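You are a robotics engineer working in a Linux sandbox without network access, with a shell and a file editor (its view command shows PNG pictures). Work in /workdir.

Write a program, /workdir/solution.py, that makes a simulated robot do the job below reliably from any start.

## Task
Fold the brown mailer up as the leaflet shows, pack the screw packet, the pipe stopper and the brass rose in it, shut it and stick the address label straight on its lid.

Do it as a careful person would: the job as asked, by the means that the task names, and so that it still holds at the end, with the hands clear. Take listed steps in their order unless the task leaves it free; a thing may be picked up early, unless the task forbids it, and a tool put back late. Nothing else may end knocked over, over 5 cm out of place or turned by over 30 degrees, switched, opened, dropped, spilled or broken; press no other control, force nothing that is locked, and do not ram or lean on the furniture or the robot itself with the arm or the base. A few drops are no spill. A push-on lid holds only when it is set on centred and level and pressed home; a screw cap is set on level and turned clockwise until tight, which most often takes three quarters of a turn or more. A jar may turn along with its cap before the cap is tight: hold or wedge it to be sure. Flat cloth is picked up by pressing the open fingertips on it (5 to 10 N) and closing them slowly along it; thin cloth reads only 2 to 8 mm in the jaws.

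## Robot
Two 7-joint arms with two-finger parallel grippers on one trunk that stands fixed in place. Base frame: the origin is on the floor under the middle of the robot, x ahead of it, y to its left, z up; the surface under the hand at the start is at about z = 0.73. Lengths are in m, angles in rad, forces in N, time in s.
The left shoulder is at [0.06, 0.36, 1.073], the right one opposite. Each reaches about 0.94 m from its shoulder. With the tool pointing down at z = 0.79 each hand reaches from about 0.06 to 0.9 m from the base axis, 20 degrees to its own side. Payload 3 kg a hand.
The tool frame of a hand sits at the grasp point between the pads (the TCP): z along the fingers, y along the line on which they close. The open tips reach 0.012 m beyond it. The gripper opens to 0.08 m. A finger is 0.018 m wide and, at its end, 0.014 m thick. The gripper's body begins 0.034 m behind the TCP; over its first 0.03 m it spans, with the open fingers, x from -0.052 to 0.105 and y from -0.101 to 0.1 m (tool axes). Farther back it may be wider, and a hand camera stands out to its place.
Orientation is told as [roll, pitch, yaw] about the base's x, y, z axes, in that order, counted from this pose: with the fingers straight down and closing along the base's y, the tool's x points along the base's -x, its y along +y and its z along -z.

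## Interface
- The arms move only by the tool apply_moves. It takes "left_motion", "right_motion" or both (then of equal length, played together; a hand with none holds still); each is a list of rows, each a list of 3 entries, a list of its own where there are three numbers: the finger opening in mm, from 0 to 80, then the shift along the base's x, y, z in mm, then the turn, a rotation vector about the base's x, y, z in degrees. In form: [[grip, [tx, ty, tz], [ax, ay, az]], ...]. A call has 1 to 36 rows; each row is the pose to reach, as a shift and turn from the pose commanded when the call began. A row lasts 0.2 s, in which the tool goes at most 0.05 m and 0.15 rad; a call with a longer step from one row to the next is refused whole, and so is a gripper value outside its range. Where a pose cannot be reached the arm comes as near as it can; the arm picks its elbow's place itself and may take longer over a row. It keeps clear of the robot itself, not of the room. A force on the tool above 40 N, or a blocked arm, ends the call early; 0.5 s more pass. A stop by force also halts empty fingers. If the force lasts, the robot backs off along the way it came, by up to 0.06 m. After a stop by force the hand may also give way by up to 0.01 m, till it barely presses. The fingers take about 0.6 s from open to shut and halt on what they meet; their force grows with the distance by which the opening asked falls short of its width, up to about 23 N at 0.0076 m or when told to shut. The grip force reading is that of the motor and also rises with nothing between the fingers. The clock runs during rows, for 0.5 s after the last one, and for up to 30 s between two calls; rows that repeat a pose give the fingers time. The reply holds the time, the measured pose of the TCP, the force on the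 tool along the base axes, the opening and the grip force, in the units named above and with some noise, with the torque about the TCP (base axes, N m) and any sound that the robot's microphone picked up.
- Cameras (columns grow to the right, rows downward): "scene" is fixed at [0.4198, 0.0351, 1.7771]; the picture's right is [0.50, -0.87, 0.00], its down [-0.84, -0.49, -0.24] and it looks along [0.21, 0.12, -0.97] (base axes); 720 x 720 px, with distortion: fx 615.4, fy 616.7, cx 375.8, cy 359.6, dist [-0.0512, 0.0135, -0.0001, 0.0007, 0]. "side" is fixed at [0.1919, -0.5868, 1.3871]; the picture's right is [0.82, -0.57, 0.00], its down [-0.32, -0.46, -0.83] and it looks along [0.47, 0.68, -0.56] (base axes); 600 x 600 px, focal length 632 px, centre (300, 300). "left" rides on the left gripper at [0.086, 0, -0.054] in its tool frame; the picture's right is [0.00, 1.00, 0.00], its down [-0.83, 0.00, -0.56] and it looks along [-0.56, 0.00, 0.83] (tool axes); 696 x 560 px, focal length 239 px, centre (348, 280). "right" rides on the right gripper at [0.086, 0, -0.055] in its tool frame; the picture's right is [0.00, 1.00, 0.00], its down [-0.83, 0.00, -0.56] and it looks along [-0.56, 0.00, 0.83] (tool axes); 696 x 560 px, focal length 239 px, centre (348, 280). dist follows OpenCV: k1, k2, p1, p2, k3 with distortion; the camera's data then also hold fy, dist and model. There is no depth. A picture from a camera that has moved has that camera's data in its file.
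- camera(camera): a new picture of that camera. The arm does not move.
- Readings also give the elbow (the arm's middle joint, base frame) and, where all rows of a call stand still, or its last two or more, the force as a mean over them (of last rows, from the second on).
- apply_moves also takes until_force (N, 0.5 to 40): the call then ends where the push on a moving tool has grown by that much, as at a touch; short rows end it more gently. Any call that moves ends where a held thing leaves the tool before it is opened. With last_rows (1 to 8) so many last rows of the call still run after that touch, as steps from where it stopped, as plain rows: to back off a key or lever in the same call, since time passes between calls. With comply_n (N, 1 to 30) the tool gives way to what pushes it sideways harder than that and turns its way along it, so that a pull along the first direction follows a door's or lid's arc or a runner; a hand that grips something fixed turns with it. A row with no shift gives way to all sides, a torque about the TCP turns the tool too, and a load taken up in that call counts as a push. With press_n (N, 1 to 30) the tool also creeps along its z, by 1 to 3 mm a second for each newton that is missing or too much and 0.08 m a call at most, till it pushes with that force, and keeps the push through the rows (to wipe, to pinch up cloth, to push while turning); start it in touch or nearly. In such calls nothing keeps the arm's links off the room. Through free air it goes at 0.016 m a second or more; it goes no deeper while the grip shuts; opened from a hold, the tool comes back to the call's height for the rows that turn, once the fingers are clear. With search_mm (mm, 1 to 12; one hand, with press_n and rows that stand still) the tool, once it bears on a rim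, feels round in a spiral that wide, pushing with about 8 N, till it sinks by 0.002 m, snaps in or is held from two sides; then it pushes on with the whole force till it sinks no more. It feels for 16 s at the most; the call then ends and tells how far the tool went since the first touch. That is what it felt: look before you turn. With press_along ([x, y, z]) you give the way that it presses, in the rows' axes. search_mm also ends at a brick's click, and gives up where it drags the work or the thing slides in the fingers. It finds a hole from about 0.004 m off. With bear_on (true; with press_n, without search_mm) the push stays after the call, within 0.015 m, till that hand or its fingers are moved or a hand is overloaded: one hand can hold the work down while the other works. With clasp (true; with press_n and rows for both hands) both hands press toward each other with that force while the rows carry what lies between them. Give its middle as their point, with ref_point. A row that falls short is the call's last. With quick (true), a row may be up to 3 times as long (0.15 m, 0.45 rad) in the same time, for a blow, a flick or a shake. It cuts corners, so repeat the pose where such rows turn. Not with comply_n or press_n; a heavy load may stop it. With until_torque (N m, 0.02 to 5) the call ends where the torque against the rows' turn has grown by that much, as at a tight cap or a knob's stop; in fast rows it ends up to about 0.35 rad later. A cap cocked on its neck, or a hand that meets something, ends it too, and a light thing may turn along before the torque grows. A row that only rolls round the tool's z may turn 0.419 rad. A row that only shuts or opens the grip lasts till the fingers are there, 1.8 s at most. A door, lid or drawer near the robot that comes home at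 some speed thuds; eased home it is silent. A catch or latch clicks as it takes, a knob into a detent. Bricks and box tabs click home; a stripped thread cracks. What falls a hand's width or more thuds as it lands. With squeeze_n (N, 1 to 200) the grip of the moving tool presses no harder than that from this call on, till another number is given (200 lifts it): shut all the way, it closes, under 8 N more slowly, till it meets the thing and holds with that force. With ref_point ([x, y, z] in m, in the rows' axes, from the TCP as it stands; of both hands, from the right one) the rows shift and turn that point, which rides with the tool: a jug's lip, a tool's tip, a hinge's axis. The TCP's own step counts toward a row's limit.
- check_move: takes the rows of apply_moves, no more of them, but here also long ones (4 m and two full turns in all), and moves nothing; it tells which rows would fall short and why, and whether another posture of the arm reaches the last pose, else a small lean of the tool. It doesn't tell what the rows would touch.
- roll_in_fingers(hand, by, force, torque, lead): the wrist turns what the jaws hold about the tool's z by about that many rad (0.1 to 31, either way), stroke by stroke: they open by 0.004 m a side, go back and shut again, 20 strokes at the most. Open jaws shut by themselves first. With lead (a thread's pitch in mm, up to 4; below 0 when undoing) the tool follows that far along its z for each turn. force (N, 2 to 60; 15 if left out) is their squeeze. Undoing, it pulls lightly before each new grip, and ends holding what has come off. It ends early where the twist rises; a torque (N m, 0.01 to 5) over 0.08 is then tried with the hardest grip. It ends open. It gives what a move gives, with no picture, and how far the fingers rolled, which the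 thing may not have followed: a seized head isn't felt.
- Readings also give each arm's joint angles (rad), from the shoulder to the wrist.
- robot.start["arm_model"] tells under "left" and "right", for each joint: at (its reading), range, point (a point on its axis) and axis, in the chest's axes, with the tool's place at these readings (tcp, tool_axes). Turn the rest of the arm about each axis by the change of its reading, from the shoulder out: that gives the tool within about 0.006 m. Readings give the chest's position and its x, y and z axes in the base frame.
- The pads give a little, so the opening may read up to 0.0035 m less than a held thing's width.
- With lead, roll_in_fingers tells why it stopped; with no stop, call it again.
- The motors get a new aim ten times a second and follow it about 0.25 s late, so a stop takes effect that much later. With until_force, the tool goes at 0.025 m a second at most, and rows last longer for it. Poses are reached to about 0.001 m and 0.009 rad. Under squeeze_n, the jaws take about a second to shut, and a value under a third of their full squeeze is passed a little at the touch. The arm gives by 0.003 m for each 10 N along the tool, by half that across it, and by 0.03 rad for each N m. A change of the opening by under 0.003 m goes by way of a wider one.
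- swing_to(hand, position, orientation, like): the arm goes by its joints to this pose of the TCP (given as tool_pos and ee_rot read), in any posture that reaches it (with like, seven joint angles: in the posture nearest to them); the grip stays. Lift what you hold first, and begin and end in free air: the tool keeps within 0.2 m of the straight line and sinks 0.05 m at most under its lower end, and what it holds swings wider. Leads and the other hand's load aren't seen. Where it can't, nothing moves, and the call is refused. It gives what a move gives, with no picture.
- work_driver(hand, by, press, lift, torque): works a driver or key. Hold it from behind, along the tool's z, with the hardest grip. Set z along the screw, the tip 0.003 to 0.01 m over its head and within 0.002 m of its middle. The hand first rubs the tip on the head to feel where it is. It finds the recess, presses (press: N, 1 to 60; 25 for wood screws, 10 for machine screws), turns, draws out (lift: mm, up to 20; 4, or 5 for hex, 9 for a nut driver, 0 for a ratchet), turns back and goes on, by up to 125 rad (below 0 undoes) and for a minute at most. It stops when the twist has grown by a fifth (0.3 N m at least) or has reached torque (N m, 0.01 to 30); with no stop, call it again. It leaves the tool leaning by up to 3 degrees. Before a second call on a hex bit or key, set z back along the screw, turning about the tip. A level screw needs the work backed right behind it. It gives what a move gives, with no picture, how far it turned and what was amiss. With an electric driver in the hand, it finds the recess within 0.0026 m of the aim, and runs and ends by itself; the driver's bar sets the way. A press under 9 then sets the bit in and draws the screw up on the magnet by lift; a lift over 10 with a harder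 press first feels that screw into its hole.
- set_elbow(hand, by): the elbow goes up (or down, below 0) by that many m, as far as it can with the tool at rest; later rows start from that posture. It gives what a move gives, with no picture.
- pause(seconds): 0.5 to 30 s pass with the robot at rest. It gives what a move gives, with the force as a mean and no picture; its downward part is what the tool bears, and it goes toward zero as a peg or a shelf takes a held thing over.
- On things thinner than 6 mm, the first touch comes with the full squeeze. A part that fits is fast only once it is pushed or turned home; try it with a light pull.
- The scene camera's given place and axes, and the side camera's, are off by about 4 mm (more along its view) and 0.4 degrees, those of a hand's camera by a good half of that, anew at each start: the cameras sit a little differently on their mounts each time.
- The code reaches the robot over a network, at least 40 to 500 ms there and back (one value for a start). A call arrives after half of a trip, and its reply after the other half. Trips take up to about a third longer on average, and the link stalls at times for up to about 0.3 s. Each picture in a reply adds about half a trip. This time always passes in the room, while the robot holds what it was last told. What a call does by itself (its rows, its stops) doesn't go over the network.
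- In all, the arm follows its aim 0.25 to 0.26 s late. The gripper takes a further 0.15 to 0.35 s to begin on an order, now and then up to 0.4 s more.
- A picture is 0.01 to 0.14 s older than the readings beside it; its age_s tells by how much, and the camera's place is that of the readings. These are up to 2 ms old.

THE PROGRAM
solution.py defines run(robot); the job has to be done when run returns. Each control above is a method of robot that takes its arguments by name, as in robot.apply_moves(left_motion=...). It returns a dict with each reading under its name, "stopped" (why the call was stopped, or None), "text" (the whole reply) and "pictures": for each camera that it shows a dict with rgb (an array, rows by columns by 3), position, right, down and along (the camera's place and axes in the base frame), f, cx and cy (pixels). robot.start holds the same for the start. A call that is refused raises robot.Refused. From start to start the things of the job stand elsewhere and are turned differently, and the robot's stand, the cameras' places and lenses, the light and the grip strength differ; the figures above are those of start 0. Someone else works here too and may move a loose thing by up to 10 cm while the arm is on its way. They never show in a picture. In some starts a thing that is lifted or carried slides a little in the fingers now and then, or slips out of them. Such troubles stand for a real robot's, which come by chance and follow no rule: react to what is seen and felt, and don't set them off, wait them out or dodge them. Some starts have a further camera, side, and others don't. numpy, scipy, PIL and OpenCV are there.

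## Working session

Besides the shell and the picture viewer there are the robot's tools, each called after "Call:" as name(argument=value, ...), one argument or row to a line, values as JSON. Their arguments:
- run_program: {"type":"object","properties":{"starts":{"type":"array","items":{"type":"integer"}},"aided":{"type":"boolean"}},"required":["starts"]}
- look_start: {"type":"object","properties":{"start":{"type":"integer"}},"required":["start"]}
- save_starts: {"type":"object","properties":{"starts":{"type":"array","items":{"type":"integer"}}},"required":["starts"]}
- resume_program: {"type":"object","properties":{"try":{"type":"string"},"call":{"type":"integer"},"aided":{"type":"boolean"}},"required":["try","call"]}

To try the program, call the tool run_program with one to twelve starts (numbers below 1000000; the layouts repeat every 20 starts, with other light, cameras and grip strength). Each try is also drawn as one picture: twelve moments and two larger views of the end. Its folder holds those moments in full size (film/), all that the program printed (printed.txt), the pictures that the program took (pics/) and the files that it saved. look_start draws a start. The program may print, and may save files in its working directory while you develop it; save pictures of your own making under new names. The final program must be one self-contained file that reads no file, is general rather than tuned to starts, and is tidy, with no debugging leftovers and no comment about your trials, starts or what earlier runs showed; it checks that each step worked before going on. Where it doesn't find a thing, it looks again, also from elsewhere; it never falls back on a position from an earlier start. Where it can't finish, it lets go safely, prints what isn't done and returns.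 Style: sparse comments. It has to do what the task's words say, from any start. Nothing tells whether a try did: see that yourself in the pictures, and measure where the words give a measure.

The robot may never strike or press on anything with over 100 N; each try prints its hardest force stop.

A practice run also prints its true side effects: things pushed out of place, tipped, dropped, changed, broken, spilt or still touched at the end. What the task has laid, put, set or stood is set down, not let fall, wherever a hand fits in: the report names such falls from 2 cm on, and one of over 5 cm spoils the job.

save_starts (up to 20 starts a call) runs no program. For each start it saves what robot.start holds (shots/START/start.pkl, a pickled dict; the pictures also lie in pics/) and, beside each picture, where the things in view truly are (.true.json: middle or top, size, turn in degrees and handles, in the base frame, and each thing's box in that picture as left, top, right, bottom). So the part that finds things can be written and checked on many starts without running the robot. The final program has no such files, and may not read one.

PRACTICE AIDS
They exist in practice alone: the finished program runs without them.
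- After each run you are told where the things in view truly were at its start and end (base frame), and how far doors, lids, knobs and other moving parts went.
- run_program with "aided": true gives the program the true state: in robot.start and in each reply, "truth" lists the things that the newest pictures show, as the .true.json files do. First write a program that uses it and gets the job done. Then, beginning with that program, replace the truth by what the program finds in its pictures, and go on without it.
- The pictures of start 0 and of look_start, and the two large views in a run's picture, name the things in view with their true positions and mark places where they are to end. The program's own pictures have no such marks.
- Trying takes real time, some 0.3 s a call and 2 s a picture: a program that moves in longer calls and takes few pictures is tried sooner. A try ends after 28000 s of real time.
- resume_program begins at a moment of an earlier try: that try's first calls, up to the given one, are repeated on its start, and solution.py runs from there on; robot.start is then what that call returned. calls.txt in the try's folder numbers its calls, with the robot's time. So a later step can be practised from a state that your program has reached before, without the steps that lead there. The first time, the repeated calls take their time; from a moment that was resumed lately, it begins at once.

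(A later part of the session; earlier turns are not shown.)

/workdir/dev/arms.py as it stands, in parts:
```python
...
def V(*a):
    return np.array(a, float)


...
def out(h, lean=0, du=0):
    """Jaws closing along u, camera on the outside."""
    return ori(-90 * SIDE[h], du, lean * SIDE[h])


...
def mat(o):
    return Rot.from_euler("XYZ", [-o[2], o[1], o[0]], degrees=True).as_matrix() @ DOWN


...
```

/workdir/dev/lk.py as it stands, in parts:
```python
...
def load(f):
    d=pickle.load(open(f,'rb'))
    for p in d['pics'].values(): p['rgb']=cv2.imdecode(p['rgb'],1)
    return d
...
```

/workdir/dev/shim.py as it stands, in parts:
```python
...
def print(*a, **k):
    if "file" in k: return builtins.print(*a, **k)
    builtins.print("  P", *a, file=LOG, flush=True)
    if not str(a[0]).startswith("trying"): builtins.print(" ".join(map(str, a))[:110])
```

View /tmp/a.png

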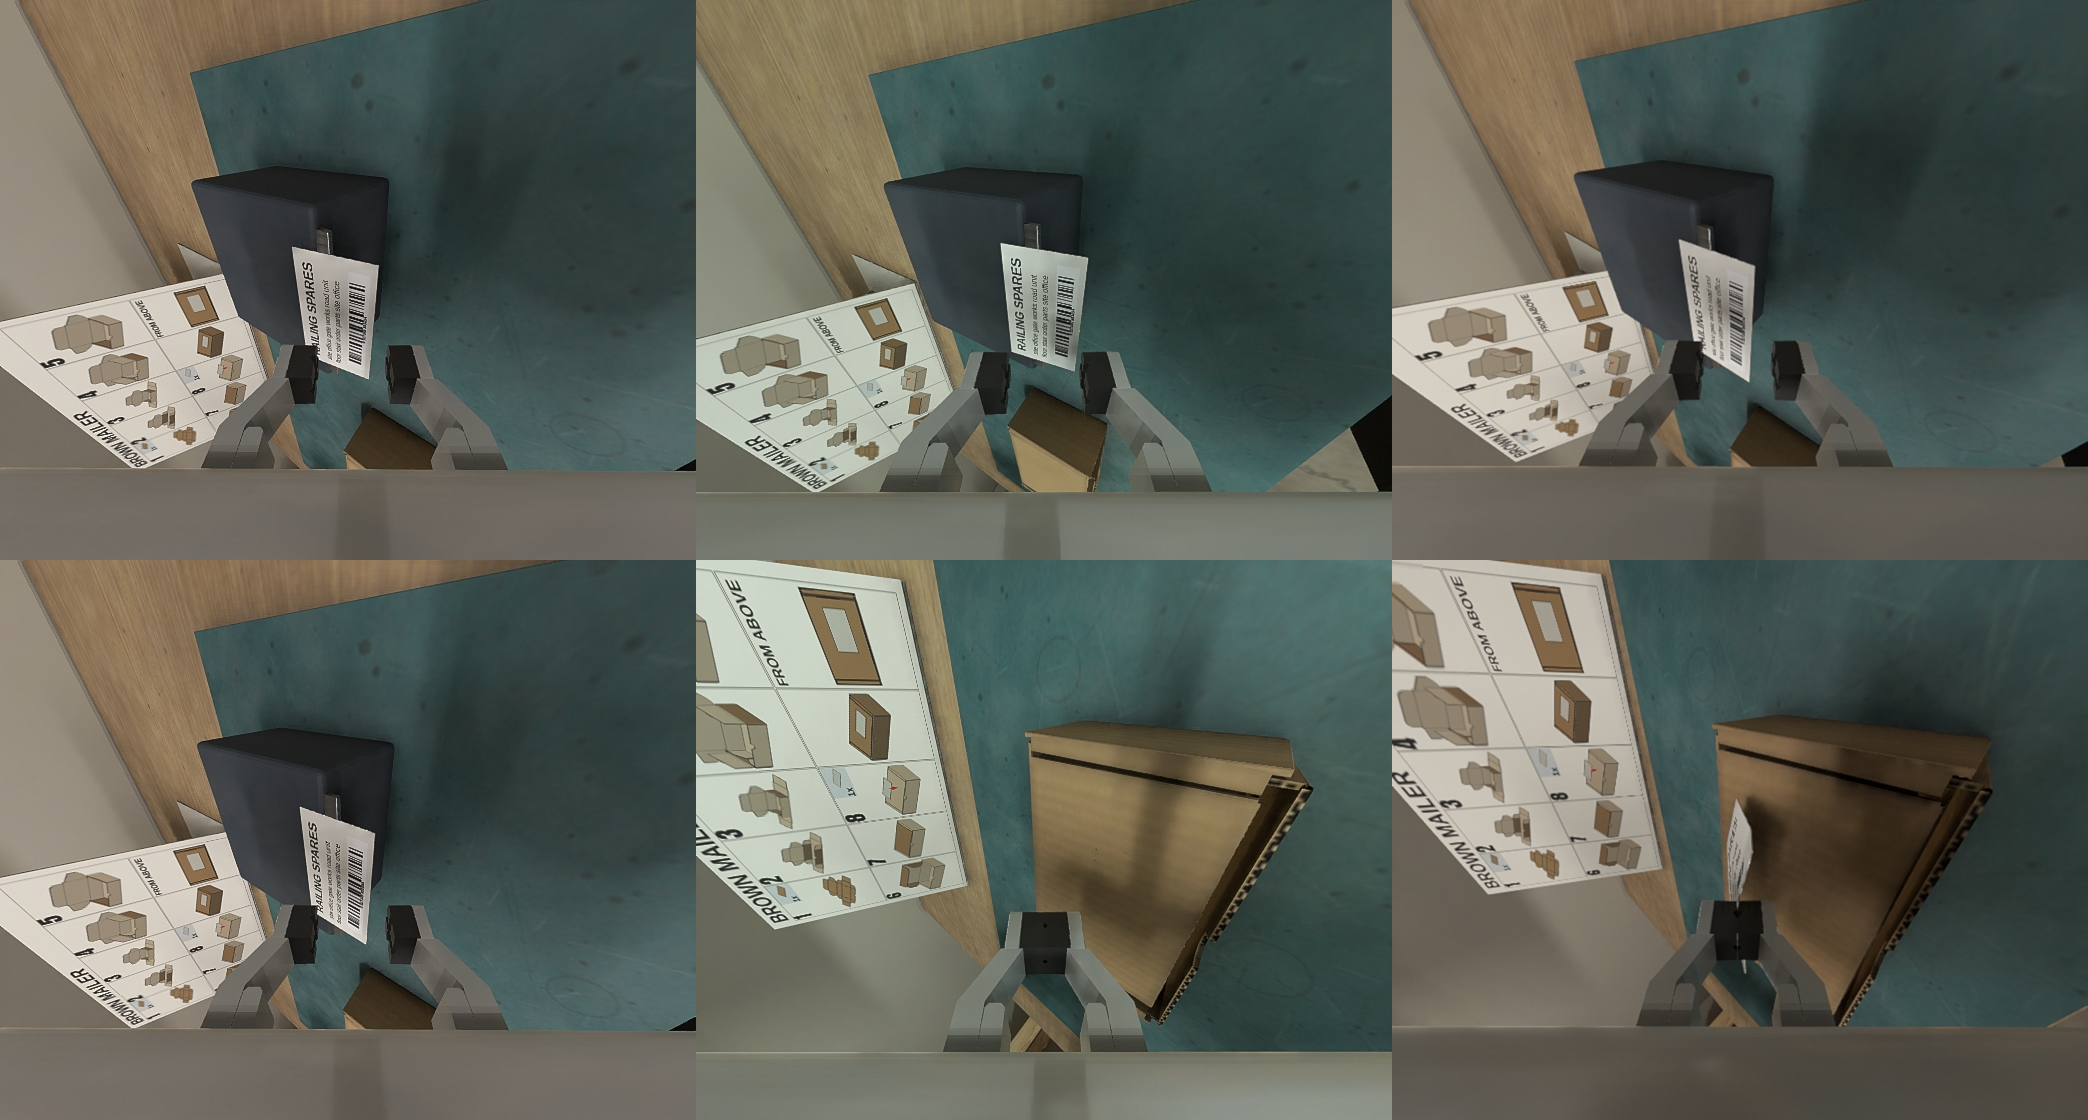

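```bash
cd /workdir && python3 - <<'E'
import sys,glob,pickle; sys.path.insert(0,'dev')
import numpy as np
for s in (41,55,43,57,42,59,51,48,54,53):
    o='';last=None;fw=''
    for f in sorted(glob.glob(f'runs/081_start{s}/look*.pkl')):
        d=pickle.load(open(f,'rb')); t=d['truth'].get('address label')
        if d['step']=='stick_label': break
        if t:
            k=(*np.round(np.array(t['centre'][:2])*1000).astype(int).tolist(),t['yaw'],t['tilt'])
            if k!=last: o+=f" {d['step']}{k}"
            last=k
        if d['tag']=='look' and len(d['pics'])==3 and d['step'][:4] in('rais','fold','lock','shut'):
            fw+=f" {d['step'][:6]}:"+'/'.join(f"{d['after'][n]:.0f}" if d['sure'].get(n,'?')!='?' else '-' for n in('front wall','back wall'))
    print(s,o); print('   ',fw)
E
python3 - <<'E'
import sys; sys.path.insert(0,'/workdir/dev'); import ik, numpy as np
exec(open('/workdir/dev/arms.py').read())
print(np.round(ik.M['right']['range'],2).tolist())
rng=np.random.default_rng(0)
for h,xy in (('right',(430,-346)),('right',(430,-296)),('right',(480,-346)),('left',(430,-334))):
  for lean in (35,25):
    R=mat(out(h,0,-lean)); p=(V(*xy,817)-R[:,2]*12)/1000; lo,hi=np.array(ik.M[h]['range']).T; S=[]
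    for i in range(50):
        q,e=ik.ik(h,rng.uniform(lo,hi),p,R,30)
        if e<.002: S.append((q[3],np.round(q,1).tolist(),round(np.minimum(q-lo,hi-q).min(),2),np.round(ik.fk(h,q)[3][3],2).tolist()))
    S.sort(); print(h,xy,lean)
    for s in S[::max(1,len(S)//4)][:5]: print('   ',round(s[0],2),*s[1:])
E
```

```text
41  (443, -340, -90.0, 0) fold_ears right(451, -338, -96.0, 1) lock_side right(451, -338, -96.0, 0) fold_wing right(452, -342, -97.0, 0)
     raise_:39/0 raise_:85/87 fold_e:86/70 fold_e:73/68 fold_e:85/87 lock_s:-/91 lock_s:-/89 fold_w:-/90 fold_w:-/92 shut:-/92
55  (443, -290, -90.0, 0) lock_side right(445, -288, -92.0, 9)
     raise_:36/0 raise_:87/85 fold_e:75/69 fold_e:85/87 lock_s:87/87 lock_s:87/89 lock_s:-/88 fold_w:-/89 fold_w:-/92 shut:-/92
43  (490, -420, -90.0, 0) raise_walls(490, -421, -90.0, 0) lock_side right(491, -420, -91.0, 11) fold_wing left(492, -420, -91.0, 11)
     raise_:37/0 raise_:87/85 fold_e:75/71 fold_e:87/85 lock_s:87/83 lock_s:-/84 fold_w:-/88 fold_w:-/91 shut:-/91
57  (543, -440, -90.0, 0) fold_ears right(550, -434, -101.0, 0) fold_wing right(550, -445, -98.0, 0)
     raise_:37/0 raise_:87/85 fold_e:82/70 fold_e:73/70 fold_e:86/84 lock_s:-/84 lock_s:-/83 fold_w:-/91 fold_w:-/91 shut:-/91
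42  (593, -440, -90.0, 0) lock_side left(594, -440, -90.0, 0)
     raise_:36/0 raise_:85/85 fold_e:73/67 fold_e:85/85 lock_s:87/91 lock_s:-/90 fold_w:-/91 fold_w:84/92 shut:-/91
59  (643, -390, -90.0, 0) lock_side left(644, -390, -90.0, 0)
     raise_:33/0 raise_:86/84 fold_e:76/70 fold_e:88/84 lock_s:90/88 lock_s:-/88 fold_w:-/89 fold_w:-/90 shut:-/88 shut:-/90 shut:-/89
51  (496, -386, -90.0, 0)
     raise_:37/0 raise_:86/86 fold_e:71/69 fold_e:87/85 lock_s:87/84 lock_s:88/81 lock_s:86/84 lock_s:-/82 lock_s:89/82
48  (493, -340, -90.0, 0)
     raise_:37/0 raise_:88/83 fold_e:74/70 fold_e:90/84 lock_s:86/84 lock_s:-/85 fold_w:-/89 fold_w:-/91 shut:-/93
54  (643, -340, -90.0, 0)
     raise_:27/0 raise_:86/84 fold_e:74/70 fold_e:86/84 lock_s:86/84 lock_s:-/85 fold_w:-/92 fold_w:-/90 shut:-/91
53  (542, -269, -90.0, 0) lock_side left(543, -269, -90.0, 0)
     raise_:34/0 raise_:84/86 fold_e:74/68 fold_e:84/86 lock_s:88/90 lock_s:-/87 fold_w:86/92 fold_w:-/89 shut:83/91
[[-2.86, 2.86], [-1.73, 1.73], [-2.86, 2.86], [0.1, 3.04], [-2.86, 2.86], [-0.58, 3.12], [-3.65, 2.08]]
right (430, -346) 35
    2.77 [-1.5, 0.4, 1.3, 2.8, -2.7, 0.4, 0.7] 0.21 [0.15, -0.5, 1.36]
    2.8 [-1.6, 0.6, 1.3, 2.8, -2.6, 0.5, 0.5] 0.23 [0.13, -0.55, 1.33]
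    2.83 [-1.7, 0.7, 1.3, 2.8, -2.5, 0.6, 0.2] 0.2 [0.11, -0.59, 1.3]
    2.92 [-1.0, -1.4, 2.0, 2.9, 2.5, 1.0, -2.6] 0.11 [-0.04, -0.05, 1.08]
    2.94 [1.1, -1.4, -2.0, 2.9, -2.5, 1.0, -0.4] 0.1 [-0.0, -0.68, 1.09]
right (430, -346) 25
    2.6 [0.7, 0.2, -0.5, 2.6, 2.9, 0.0, 2.0] 0.0 [0.18, -0.31, 1.37]
    2.79 [-1.4, -0.7, 1.8, 2.8, 2.1, 0.5, -3.0] 0.24 [0.09, -0.12, 1.3]
    2.86 [1.3, -1.2, -1.8, 2.9, -2.1, 0.9, -0.3] 0.17 [0.05, -0.67, 1.17]
    2.99 [0.9, 0.3, -0.9, 3.0, -0.4, -0.5, -1.1] 0.04 [0.2, -0.29, 1.36]
    3.01 [-0.3, 0.2, 0.4, 3.0, 0.3, -0.5, -1.7] 0.03 [0.2, -0.37, 1.37]
right (430, -296) 35
    2.71 [-0.2, 0.1, 0.3, 2.7, -2.8, 0.3, 1.3] 0.08 [0.17, -0.35, 1.38]
    2.82 [-1.5, 0.6, 1.3, 2.8, -2.4, 0.6, 0.5] 0.22 [0.16, -0.54, 1.32]
    2.88 [1.5, -1.0, -1.8, 2.9, -2.4, 0.9, 0.1] 0.15 [0.12, -0.64, 1.23]
    2.92 [-1.7, 1.3, 1.3, 2.9, -2.5, 1.1, -0.1] 0.12 [0.08, -0.68, 1.14]
    2.92 [-1.8, 1.3, 1.3, 2.9, -2.5, 1.1, -0.2] 0.11 [0.08, -0.68, 1.12]
right (430, -296) 25
    2.57 [-2.6, -0.2, 2.7, 2.6, -2.9, 0.0, 1.5] 0.0 [0.19, -0.32, 1.37]
    2.65 [1.5, 0.4, -1.0, 2.7, 2.4, 0.1, -3.4] 0.26 [0.14, -0.21, 1.35]
    2.81 [1.6, -0.8, -1.8, 2.8, -2.1, 0.7, 0.0] 0.23 [0.14, -0.59, 1.28]
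    2.86 [2.2, 1.5, -1.3, 2.9, 2.2, 1.1, -2.4] 0.17 [-0.06, -0.05, 1.08]
    2.99 [-2.1, -0.3, 2.2, 3.0, -0.3, -0.5, -1.0] 0.05 [0.18, -0.26, 1.36]
right (480, -346) 35
    2.6 [-1.1, 0.4, 1.0, 2.6, -2.7, 0.3, 0.8] 0.21 [0.19, -0.47, 1.35]
    2.7 [-1.4, -0.9, 1.9, 2.7, 2.4, 0.6, -3.1] 0.33 [0.11, -0.09, 1.25]
    2.74 [1.8, 1.1, -1.3, 2.7, 2.4, 0.8, -2.9] 0.3 [0.07, -0.05, 1.18]
    2.78 [1.9, 1.4, -1.2, 2.8, 2.4, 1.0, -2.7] 0.25 [0.03, -0.04, 1.09]
    2.79 [-1.2, -1.5, 1.9, 2.8, 2.4, 1.0, -2.6] 0.22 [0.02, -0.04, 1.07]
right (480, -346) 25
    2.43 [0.3, 0.3, -0.2, 2.4, 2.8, -0.0, 2.0] 0.02 [0.22, -0.32, 1.36]
    2.66 [-1.5, 0.7, 1.2, 2.7, -2.0, 0.5, -0.1] 0.38 [0.15, -0.58, 1.29]
    2.74 [1.4, -1.4, -1.8, 2.7, -2.1, 1.1, -0.5] 0.3 [0.08, -0.68, 1.1]
    2.84 [-2.4, -0.3, 2.4, 2.8, -0.6, -0.4, -1.0] 0.13 [0.22, -0.3, 1.35]
left (430, -334) 35
    1.23 [-2.4, -1.1, -2.5, 1.2, -1.4, 1.1, 0.3] 0.4 [0.25, 0.11, 1.15]
    1.24 [0.5, 1.4, 1.3, 1.2, -2.0, 1.4, 0.3] 0.28 [0.3, 0.14, 1.09]
    1.27 [-1.2, -1.5, 1.9, 1.3, 0.9, 0.8, -0.6] 0.24 [0.03, 0.04, 1.07]
    1.31 [-1.4, -1.2, 2.3, 1.3, 0.3, 0.7, -0.4] 0.52 [0.06, 0.04, 1.13]
left (430, -334) 25
    1.17 [-2.6, -1.3, -2.1, 1.2, -1.6, 1.3, 0.2] 0.29 [0.29, 0.13, 1.11]
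    1.19 [1.9, 1.5, -1.3, 1.2, 1.1, 1.0, -0.7] 0.23 [0.05, 0.03, 1.07]
    1.21 [-2.2, -1.0, -2.8, 1.2, -0.9, 0.9, 0.1] 0.02 [0.22, 0.09, 1.17]
    1.25 [1.6, 1.1, -0.7, 1.3, 0.3, 0.8, -0.5] 0.6 [0.1, 0.05, 1.15]
    1.26 [1.5, 1.0, -0.5, 1.3, -0.0, 0.7, -0.3] 0.69 [0.13, 0.06, 1.17]
```

```bash
cd /workdir && f() { sed 's/ stops so far.*N$//; s/ stops so far[^|]*//' | grep -v '^park' | cut -c1-175; }; sed -n '255,300p' runs/081_start59/moves.txt | grep -v '^back_out' | f | sed 's/|l \[[^|]*//'| head -28; echo; sed -n '70,98p' runs/081_start41/moves.txt | f; grep -h -o "take_label:729.*" runs/081_start41/moves.txt | sed -n 2p | cut -c150-700; grep -n "" solution.py | sed -n '414,418p'
```

```text
  swing right
  look25 fold_wing right t698 c2 rlw=94 d[1,0] y3
shut
brace:669 t703 c2 |L [-0.0,91.7,60.1] d[0,0,-2] F[0,0,3] w64 e1.08 q2.1,-1.4,0.5,-0.4 |r [15.4,-198.8,149.6] d[0,-1,0] F[0,0,0] w80
brace:bear t705 c2 |L [0.0,90.2,59.6] d[0,1,-7] F[-2,2,13] w64 e1.08 q2.1,-1.4,0.5,-0.4 |r [15.2,-198.8,149.8] d[0,-1,0] F[0,1,-1] w80
shut:694 t708 c2 |R [49.3,-8.3,174.5] d[-1,0,0] F[0,0,0] w80 e1.24 q1.9,-1.0,1.2,-0.6
shut:695 t711 c2 |R [13.4,-8.4,120.1] d[0,0,-1] F[-1,-1,2] w80 e1.22 q2.0,-1.1,1.1,-0.5
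shut:697 t714 c2 |R [51.3,-7.8,207.9] d[1,0,-1] F[-1,-1,0] w44 e1.24 q1.9,-1.0,1.3,-0.6
  ! shut:699 stopped in row 19 (right hand): the force on the tool passed its limit at 40 N (the readings are from after the stop); the commanded pose is now the measured one 
shut:699 t719 c2 |R [18.3,-8.0,157.4] d[0,0,-2] F[-1,-1,6] w44 e1.24 q2.0,-1.1,1.1,-0.5
  P trying again: stopped in row 19 (right hand): the force on the tool passed its limit at 40 N (the readings are from after the stop); the commanded pose is now the measured
  look26 shut t733 c2 l~5 d[1,0] y3
shut
brace:669 t739 c2 |L [0.4,92.1,58.9] d[0,0,-1] F[0,1,4] w64 e1.07 q2.1,-1.4,0.5,-0.4 |r [18.2,-199.8,150.9] d[1,0,-1] F[-1,-1,0] w80
brace:bear t740 c2 |L [0.2,92.8,58.0] d[0,-1,-5] F[1,2,11] w64 e1.07 q2.1,-1.4,0.5,-0.4 |r [18.1,-199.8,151.0] d[1,0,-1] F[-2,0,0] w80
shut:694 t743 c2 |R [48.0,-8.3,176.0] d[0,0,-1] F[0,0,0] w80 e1.24 q1.9,-1.1,1.2,-0.5
shut:695 t747 c2 |R [4.8,-7.4,119.7] d[1,-1,-1] F[0,0,3] w80 e1.23 q2.1,-1.2,1.1,-0.4
shut:697 t750 c2 |R [42.9,-7.9,208.8] d[1,0,-2] F[0,1,0] w44 e1.25 q1.9,-1.0,1.2,-0.6
  ! shut:699 stopped in row 20 (right hand): the force on the tool passed its limit at 44 N (the readings are from after the stop); the commanded pose is now the measured one 
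shut:699 t754 c2 |R [16.4,-7.7,158.0] d[0,0,-2] F[-1,-1,6] w44 e1.25 q2.1,-1.1,1.1,-0.5
  P trying again: stopped in row 20 (right hand): the force on the tool passed its limit at 44 N (the readings are from after the stop); the commanded pose is now the measured
  look27 shut t769 c2 l~-0 d[0,0] y3
shut
brace:669 t774 c2 |L [-0.3,90.6,60.0] d[0,1,-2] F[-1,1,3] w64 e1.09 q2.1,-1.3,0.4,-0.4 |r [18.3,-200.2,150.6] d[2,0,-1] F[0,0,-1] w80
brace:bear t776 c2 |L [-0.1,90.9,59.3] d[0,0,-6] F[-1,0,11] w64 e1.08 q2.1,-1.3,0.4,-0.4 |r [18.1,-200.1,150.7] d[2,0,-1] F[-1,0,0] w80
shut:694 t778 c2 |R [45.6,-8.2,175.4] d[2,0,0] F[-1,-1,0] w80 e1.24 q1.9,-1.0,1.2,-0.6
shut:695 t782 c2 |R [13.4,-8.2,119.8] d[1,0,-1] F[-1,0,1] w80 e1.22 q2.0,-1.1,1.1,-0.5
shut:697 t785 c2 |R [51.3,-8.6,208.5] d[1,1,-1] F[0,0,-1] w44 e1.24 q1.9,-1.0,1.3,-0.6

hold_down:bear t190 c0 |l [9.0,180.5,130.0] d[1,0,0] F[0,0,0] w0 |R [0.4,-162.0,4.4] d[-1,-1,-9] F[-1,-2,25] w70 e1.21 q2.6,-1.7,0.6,-0.2
fold_ear:412 t193 c0 |L [24.3,130.0,13.2] d[0,1,0] F[1,0,-1] w80 e1.11 q2.5,-1.7,0.6,-0.1 |r [0.4,-161.9,4.4] d[-1,-1,-9] F[0,-1,26] w70
fold_ear:415 t198 c0 |L [0.6,57.7,30.5] d[0,0,0] F[0,1,-1] w52 e1.10 q2.5,-1.9,1.1,1.5 |r [0.4,-161.8,4.4] d[-1,-1,-9] F[0,0,27] w70
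fold_ear:416 t202 c0 |L [29.8,24.5,29.3] d[0,0,0] F[-1,0,0] w52 e1.09 q2.3,-1.9,1.3,1.8 |r [0.5,-161.7,4.4] d[-1,-1,-9] F[-1,-1,28] w70
fold_ear:418 t208 c0 |L [-0.4,125.2,90.0] d[0,0,0] F[0,1,0] w52 e1.15 q2.5,-1.5,1.3,1.1 |r [0.5,-161.7,4.4] d[-1,-1,-9] F[1,-3,26] w70
fold_ear:414 t210 c0 |L [-82.5,118.3,10.1] d[1,0,0] F[0,0,1] w0 e1.11 q2.7,-2.0,1.2,1.1 |r [0.5,-161.6,4.4] d[-1,-1,-9] F[-1,0,26] w70
fold_ear:415 t216 c0 |L [-13.5,99.4,28.7] d[1,-5,-3] F[-4,26,9] w0 e1.09 q2.5,-1.8,1.3,1.6 |r [1.4,-164.8,4.4] d[-2,2,-9] F[0,-10,26] w70
  ! fold_ear:416 stopped in row 3 (left hand): the force on the tool passed its limit at 44 N (the readings are from after the stop); the commanded pose is now the measured on
fold_ear:416 t217 c0 |L [-9.2,94.1,29.3] d[0,0,0] F[1,-1,-1] w0 e1.09 q2.5,-1.8,1.3,1.7 |r [2.4,-167.4,5.2] d[0,0,0] F[0,0,2] w70
  P trying again: stopped in row 3 (left hand): the force on the tool passed its limit at 44 N (the readings are from after the stop); the commanded pose is now the measured o
back_out:225 t219 c0 |L [-14.3,96.6,75.4] d[0,-1,1] F[1,0,0] w14 e1.11 q2.5,-1.7,1.4,1.7 |r [2.3,-167.1,5.1] d[0,0,0] F[0,0,2] w70
back_out:225 t222 c0 |L [-14.9,98.2,229.0] d[0,-2,1] F[0,0,0] w14 e1.16 q2.5,-1.4,1.6,1.7 |r [2.3,-167.2,5.1] d[0,0,0] F[-1,0,1] w70
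back_out:225 t225 c0 |L [21.0,201.9,229.4] d[-1,-2,1] F[0,-1,0] w14 e1.15 q2.5,-1.2,1.6,-0.2 |r [2.4,-167.2,5.1] d[0,0,0] F[1,-1,2] w70
back_out:225 t227 c0 |l [21.2,201.9,229.4] d[-1,-2,1] F[0,1,0] w14 |R [2.1,-177.1,50.6] d[0,0,0] F[-1,0,0] w80 e1.24 q2.7,-1.5,0.7,-0.3
back_out:225 t230 c0 |l [21.1,201.7,229.4] d[-1,-2,1] F[0,0,-1] w14 |R [2.1,-177.9,230.8] d[0,1,-1] F[1,0,0] w80 e1.26 q2.8,-0.9,1.1,-0.5
back_out:225 t231 c0 |l [21.2,202.0,229.4] d[-1,-2,1] F[0,1,0] w14 |R [19.8,-200.1,231.2] d[0,0,-1] F[1,0,-1] w80 e1.29 q2.7,-0.9,1.2,-0.5
  look7 fold_ears left t233 c0 lfe=50 bw~70 l~5 d[14,-23] y-3
fold_ears left
fold_ears:433 t236 c0 |L [10.2,181.3,130.2] d[0,-1,0] F[-1,0,1] w0 e1.12 q2.5,-1.5,1.5,-0.1 |R [0.4,-162.8,129.7] d[0,1,0] F[0,0,0] w70 e1.27 q2.8,-1.2,0.8,-0.5
hold_down:198 t240 c0 |l [10.0,180.8,130.3] d[0,-1,0] F[0,0,0] w0 |R [0.0,-162.1,4.7] d[0,0,-3] F[-1,-1,9] w70 e1.22 q2.7,-1.6,0.6,-0.2
hold_down:bear t242 c0 |l [9.8,180.9,130.4] d[0,-1,0] F[0,1,0] w0 |R [0.0,-162.1,4.4] d[0,0,-9] F[-1,-2,27] w70 e1.22 q2.7,-1.6,0.6,-0.2
fold_ear:412 t244 c0 |L [35.5,132.6,11.7] d[1,-2,1] F[0,0,-1] w80 e1.08 q2.4,-1.7,0.7,-0.2 |r [0.0,-162.0,4.4] d[0,0,-9] F[-1,-1,28] w70
fold_ear:415 t250 c0 |L [0.1,59.7,29.9] d[0,-2,0] F[0,0,0] w52 e1.10 q2.4,-1.9,1.1,1.5 |r [0.0,-162.0,4.4] d[0,0,-9] F[0,-1,28] w70
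fold_ear:416 t253 c0 |L [29.8,25.9,28.7] d[0,-2,1] F[-1,1,1] w52 e1.10 q2.2,-1.9,1.3,1.7 |r [0.1,-162.0,4.4] d[0,0,-9] F[0,-1,28] w70
fold_ear:418 t260 c0 |L [-0.1,125.8,89.7] d[0,-1,0] F[0,0,0] w52 e1.15 q2.4,-1.5,1.3,1.0 |r [0.1,-161.9,4.4] d[0,0,-9] F[0,1,28] w70
fold_ear:414 t262 c0 |L [-81.1,118.9,8.6] d[0,-1,1] F[-1,-1,0] w0 e1.11 q2.6,-1.9,1.2,1.0 |r [0.1,-161.9,4.4] d[0,0,-9] F[-1,-1,27] w70
fold_ear:415 t267 c0 |L [-13.3,95.8,25.5] d[0,-2,1] F[0,0,0] w0 e1.09 q2.4,-1.8,1.3,1.5 |r [0.2,-161.8,4.4] d[-1,0,-9] F[-1,-1,27] w70
fold_ear:416 t271 c0 |L [-29.9,66.0,25.4] d[0,-2,1] F[1,-1,-1] w0 e1.09 q2.4,-1.8,1.3,1.8 |r [0.2,-161.8,4.4] d[-1,0,-9] F[0,-2,28] w70
and out of reach, approached as far as the arm can: row 4 (row 4: the arm can't take that pose from this posture; short by 0.006 m and 0.035 rad) stops so far: 1, the hardest at 44 N
414:        A.go({h: [(p + V(25, 35 * s, 65), o * V(1, 0, 1), g), q + V(-3, 30 * s, 15), (q, o)]})
415:    A.go({h: [on_ear(s, end, a) for a in range(0, 101, 5)]}, step=10, hold=1)
416:    A.go({h: [on_ear(s, end, a) for a in range(105, 161, 5)]}, step=10, hold=1)
417:    A.dwell(2.5)
418:    A.go({h: [on_ear(s, end, a) for a in range(145, 89, -15)] + [V(-5, 95 * s, 85), (V(0, 125 * s, 90), ori(-30 * s))]}, step=20)
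```

```bash
cd /workdir && ls && ls dev && wc -l dev/*.py && cat dev/arms.py
```

```text
__pycache__
dev
pics
runs
shots
solution.py
start0
a.png
arms.py
b.png
base.py
base_old.py
clear.py
dbg.py
e1.py
e2.py
e3.py
exp074.py
fake.py
geo.py
hh.py
ik.py
lib2.py
lk.py
m0.png
m1.png
mk.sh
model.py
mont.py
old
ortho.py
p.sh
s1.py
s2.py
shim.py
steps.py
sum.sh
summ.py
swivel.py
x_dwell.py
x_grasp.py
x_label.py
x_pry.py
   227 dev/arms.py
   149 dev/base.py
   106 dev/base_old.py
    12 dev/clear.py
    39 dev/dbg.py
    21 dev/e1.py
    21 dev/e2.py
    15 dev/e3.py
   514 dev/exp074.py
    86 dev/fake.py
    14 dev/geo.py
     7 dev/hh.py
    27 dev/ik.py
    27 dev/lib2.py
    12 dev/lk.py
    72 dev/model.py
    13 dev/mont.py
    23 dev/ortho.py
   184 dev/s1.py
   142 dev/s2.py
   106 dev/shim.py
   601 dev/steps.py
    10 dev/summ.py
    17 dev/swivel.py
    23 dev/x_dwell.py
    13 dev/x_grasp.py
    22 dev/x_label.py
    44 dev/x_pry.py
  2547 total
"""Folds the mailer, packs it, shuts it and labels it.

Places are in mm in the mailer's frame: u toward the lid, v to the left, z up from the board.
"""
import math
import re

import cv2
import numpy as np
from scipy.optimize import least_squares
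from scipy.spatial.transform import Rotation as Rot

X, Y, Z = np.eye(3)
DOWN = np.diag([-1.0, 1.0, -1.0])
BOARD_TOP = 742.0
TIP = 12.0
REACH = 772.0
ELBOW_OUT = [-1.2, 1.05, 1.4, 2.4, -1.3, 1.15, -0.4]
HANDS = ("left", "right")
SIDE = {"left": 1, "right": -1}
OTHER = {"left": "right", "right": "left"}


class Trouble(Exception):
    """An attempt went wrong."""


def V(*a):
    return np.array(a, float)


def cs(deg):
    return math.cos(math.radians(deg)), math.sin(math.radians(deg))


def rot(axis, deg):
    return cv2.Rodrigues(axis * math.radians(deg))[0]


# ---------------------------------------------------------------- arms

def ori(yaw=0, du=0, dv=0):
    """A hand's attitude: its yaw, and the wrist's lean toward +u and +v."""
    return V(yaw, du, dv)


def out(h, lean=0, du=0):
    """Jaws closing along u, camera on the outside."""
    return ori(-90 * SIDE[h], du, lean * SIDE[h])


def tilted(yaw, lean):
    """Turned by yaw, with the wrist leaning toward the camera's side."""
    a = Rot.from_matrix(rot(Z, yaw) @ rot(Y, -lean)).as_euler("XYZ", degrees=True)
    return ori(a[2] - 360 * round((a[2] - yaw) / 360), a[1], -a[0])


def mat(o):
    return Rot.from_euler("XYZ", [-o[2], o[1], o[0]], degrees=True).as_matrix() @ DOWN


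class Arms:
    """Moves the fingertips in the mailer's frame."""

    def __init__(self, robot):
        self.robot, self.last = robot, robot.start
        self.O, self.F = Z * BOARD_TOP, np.eye(3)
        self.aim, self.grip, self.clicks = {}, {}, 0
        for h in HANDS:
            self.aim[h] = self.measured(h)
            self.grip[h] = min(80.0, self.width(h))

    def frame(self, x, y, yaw):
        self.O, self.F = V(x, y, BOARD_TOP), rot(Z, yaw)

    def measured(self, h):
        R = Rot.from_euler("xyz", self.last[h + "_ee_rot"]).as_matrix() @ DOWN
        return 1000 * np.array(self.last[h + "_tool_pos"]), R

    def local(self, h, p, R):
        a = Rot.from_matrix(self.F.T @ R @ DOWN).as_euler("XYZ", degrees=True)
        yaw = a[2] - 360 * round((a[2] + 70 * SIDE[h]) / 360)
        return self.F.T @ (p + R[:, 2] * TIP - self.O), ori(yaw, a[1], -a[0])

    def base(self, p, o):
        R = self.F @ mat(o)
        return self.O + self.F @ p - R[:, 2] * TIP, R

    def at(self, h):
        return self.local(h, *self.measured(h))[0]

    def cmd(self, h):
        return self.local(h, *self.aim[h])[0]

    def axis(self, h):
        return self.F.T @ self.aim[h][1][:, 2]

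    def stretch(self, h, p):
        """The level distance of a place from the hand's shoulder."""
        return np.linalg.norm((self.O + self.F @ p - V(60, 360 * SIDE[h], 0))[:2])

    def force(self, h):
        return self.F.T @ np.array(self.last[h + "_contact_force"])

    def width(self, h):
        return 1000 * self.last[h + "_gripper_width"]

    def call(self, control, **args):
        try:
            reply = getattr(self.robot, control)(**args)
        except self.robot.Refused as refusal:
            raise Trouble(str(refusal))
        self.clicks += "click" in reply["text"]
        return reply

    def dwell(self, seconds):
        """A crease that is held bent springs back less."""
        self.call("pause", seconds=seconds)

    def sync(self, h):
        """Takes the aim from the readings, allowing for the arm's give."""
        p, R = self.measured(h)
        f, z = np.array(self.last[h + "_contact_force"]), R[:, 2]
        if Rot.from_matrix(R @ self.aim[h][1].T).magnitude() < 0.04:
            R = self.aim[h][1]
        self.aim[h] = p - 0.15 * (f + z * (f @ z)), R

    def elbow_out(self, h):
        """Swings the elbow to the side, which keeps the wrist away from its singular pose."""
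        p, R = self.aim[h]
        self.last = self.call("swing_to", hand=h, position=(p / 1000).tolist(), like=ELBOW_OUT,
                              orientation=Rot.from_matrix(R @ DOWN).as_euler("xyz").tolist())
        if self.last["stopped"]:
            raise Trouble(self.last["stopped"])

    def rows(self, ways, step, turn):
        """Cuts waypoints (place[, attitude[, opening]]; None keeps a value) into rows."""
        now = {h: (*self.local(h, *self.aim[h]), self.grip[h]) for h in ways}
        rows = {h: [] for h in ways}
        for k in range(max(map(len, ways.values()))):
            to, n = {}, 1
            for h, way in ways.items():
                w = way[k] if k < len(way) else ()
                w = (w if isinstance(w, tuple) else (w,)) + (None,) * 3
                to[h] = [a if b is None else b for a, b in zip(now[h], w)]
                far, angle = (np.linalg.norm(to[h][i] - now[h][i]) for i in (0, 1))
                n = max(n, math.ceil(max(far / step, angle / turn) - 1e-6))
            for h in ways:
                for t in np.arange(1, n + 1) / n:
                    rows[h].append((*(a + (b - a) * t for a, b in zip(now[h][:2], to[h])), to[h][2]))
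            now = to
        return rows

    def go(self, ways, step=40, turn=7.5, hold=0, carry=False, **how):
        """Plays waypoints for one hand or both, and raises Trouble where they are cut short."""
        rows = self.rows({h: w if isinstance(w, list) else [w] for h, w in ways.items()}, step, turn)
        rows = {h: r + [r[-1]] * hold for h, r in rows.items()}
        if "press_along" in how:
            how["press_along"] = (self.F @ how["press_along"]).tolist()
        for _ in range(20):
            motion, idle = {}, {h: self.cmd(h) for h in HANDS if h not in rows}
            for h, r in rows.items():
                p0, R0 = self.aim[h]
                motion[h + "_motion"] = [
                    [float(g), (p - p0).tolist(), Rot.from_matrix(R @ R0.T).as_rotvec(degrees=True).tolist()]
                    for p, R, g in ((*self.base(*row[:2]), row[2]) for row in r[:36])]
            self.last = self.call("apply_moves", **motion, **how)
            stop = self.last["stopped"] or ""
            row = re.search(r"in row (\d+)", stop)
            done = min(max(int(row[1]), 1) if row else 36, len(r))
            for h, r in rows.items():
                self.aim[h], self.grip[h] = self.base(*r[done - 1][:2]), r[done - 1][2]
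            for h in HANDS if stop else rows if "press_n" in how else ():
                self.sync(h)
            if "held thing" in stop and not carry:
                # Card that snaps between the jaws reads as a lost hold, and the other hand stops pushing.
                if idle:
                    self.go(idle, step=2.5)
                done -= 1
            elif stop or any(np.linalg.norm(self.measured(h)[0] - self.aim[h][0]) > 22 for h in rows):
                raise Trouble(stop or "a pose was out of reach")
            if done == len(r):
                return
            rows = self.rows({h: r[done:] for h, r in rows.items()}, step, turn)
        raise Trouble("a move kept being cut short")


def ease(p, o=None, g=None, heights=(22, 12, 6, 3, 1, 0)):
    return [(p + Z * z, o, g) for z in heights]


def bear_down(A, h, push):
    A.go({h: A.cmd(h) + (A.force(h) - push) * V(0.25, 0.25, 0.36)}, step=2, hold=1)


def hold_down(A, h, spot, o, g=76, push=27):
    """Pins flat card to the board with the open fingertips."""
    A.go({h: ease(V(*spot, 2), o, g, (31, 18, 11, 8, 6.5, 5, 3.5, 2, 1, 0))}, hold=1)
    bear_down(A, h, Z * push)


def lift_off(A, h):
    return [A.at(h) + Z * 3, A.at(h) + Z * 25]


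def park(A):
    """Takes both hands to where their cameras see the mailer from its sides."""
    A.go({h: [V(*A.cmd(h)[:2], max(130, A.cmd(h)[2])), (V(20, 200 * SIDE[h], 150), out(h), 80)] for h in HANDS}, hold=1)
    for h in HANDS:
        if A.last[h + "_elbow"][2] > 1.32:
            A.go({h: A.cmd(h) + Z * 125})
            A.elbow_out(h)
            A.go({h: A.cmd(h) - Z * 125}, hold=1)


def back_out(A):
    """Lets go and draws both hands clear of the mailer, wherever they are."""
    for h in HANDS:
        A.sync(h)
        p = A.at(h) - A.axis(h) * 2
        q = p - A.axis(h) * 45
        top = 230 if q[0] > -30 and abs(q[1]) < 190 else 140
        for way in ([(p, None, min(80, A.width(h) + 14))] * 3 + [q], V(q[0], q[1], top), (V(20, 200 * SIDE[h], top), out(h))):
            try:
                A.go({h: way}, step=20, squeeze_n=200)
            except Trouble:
                A.sync(h)
```

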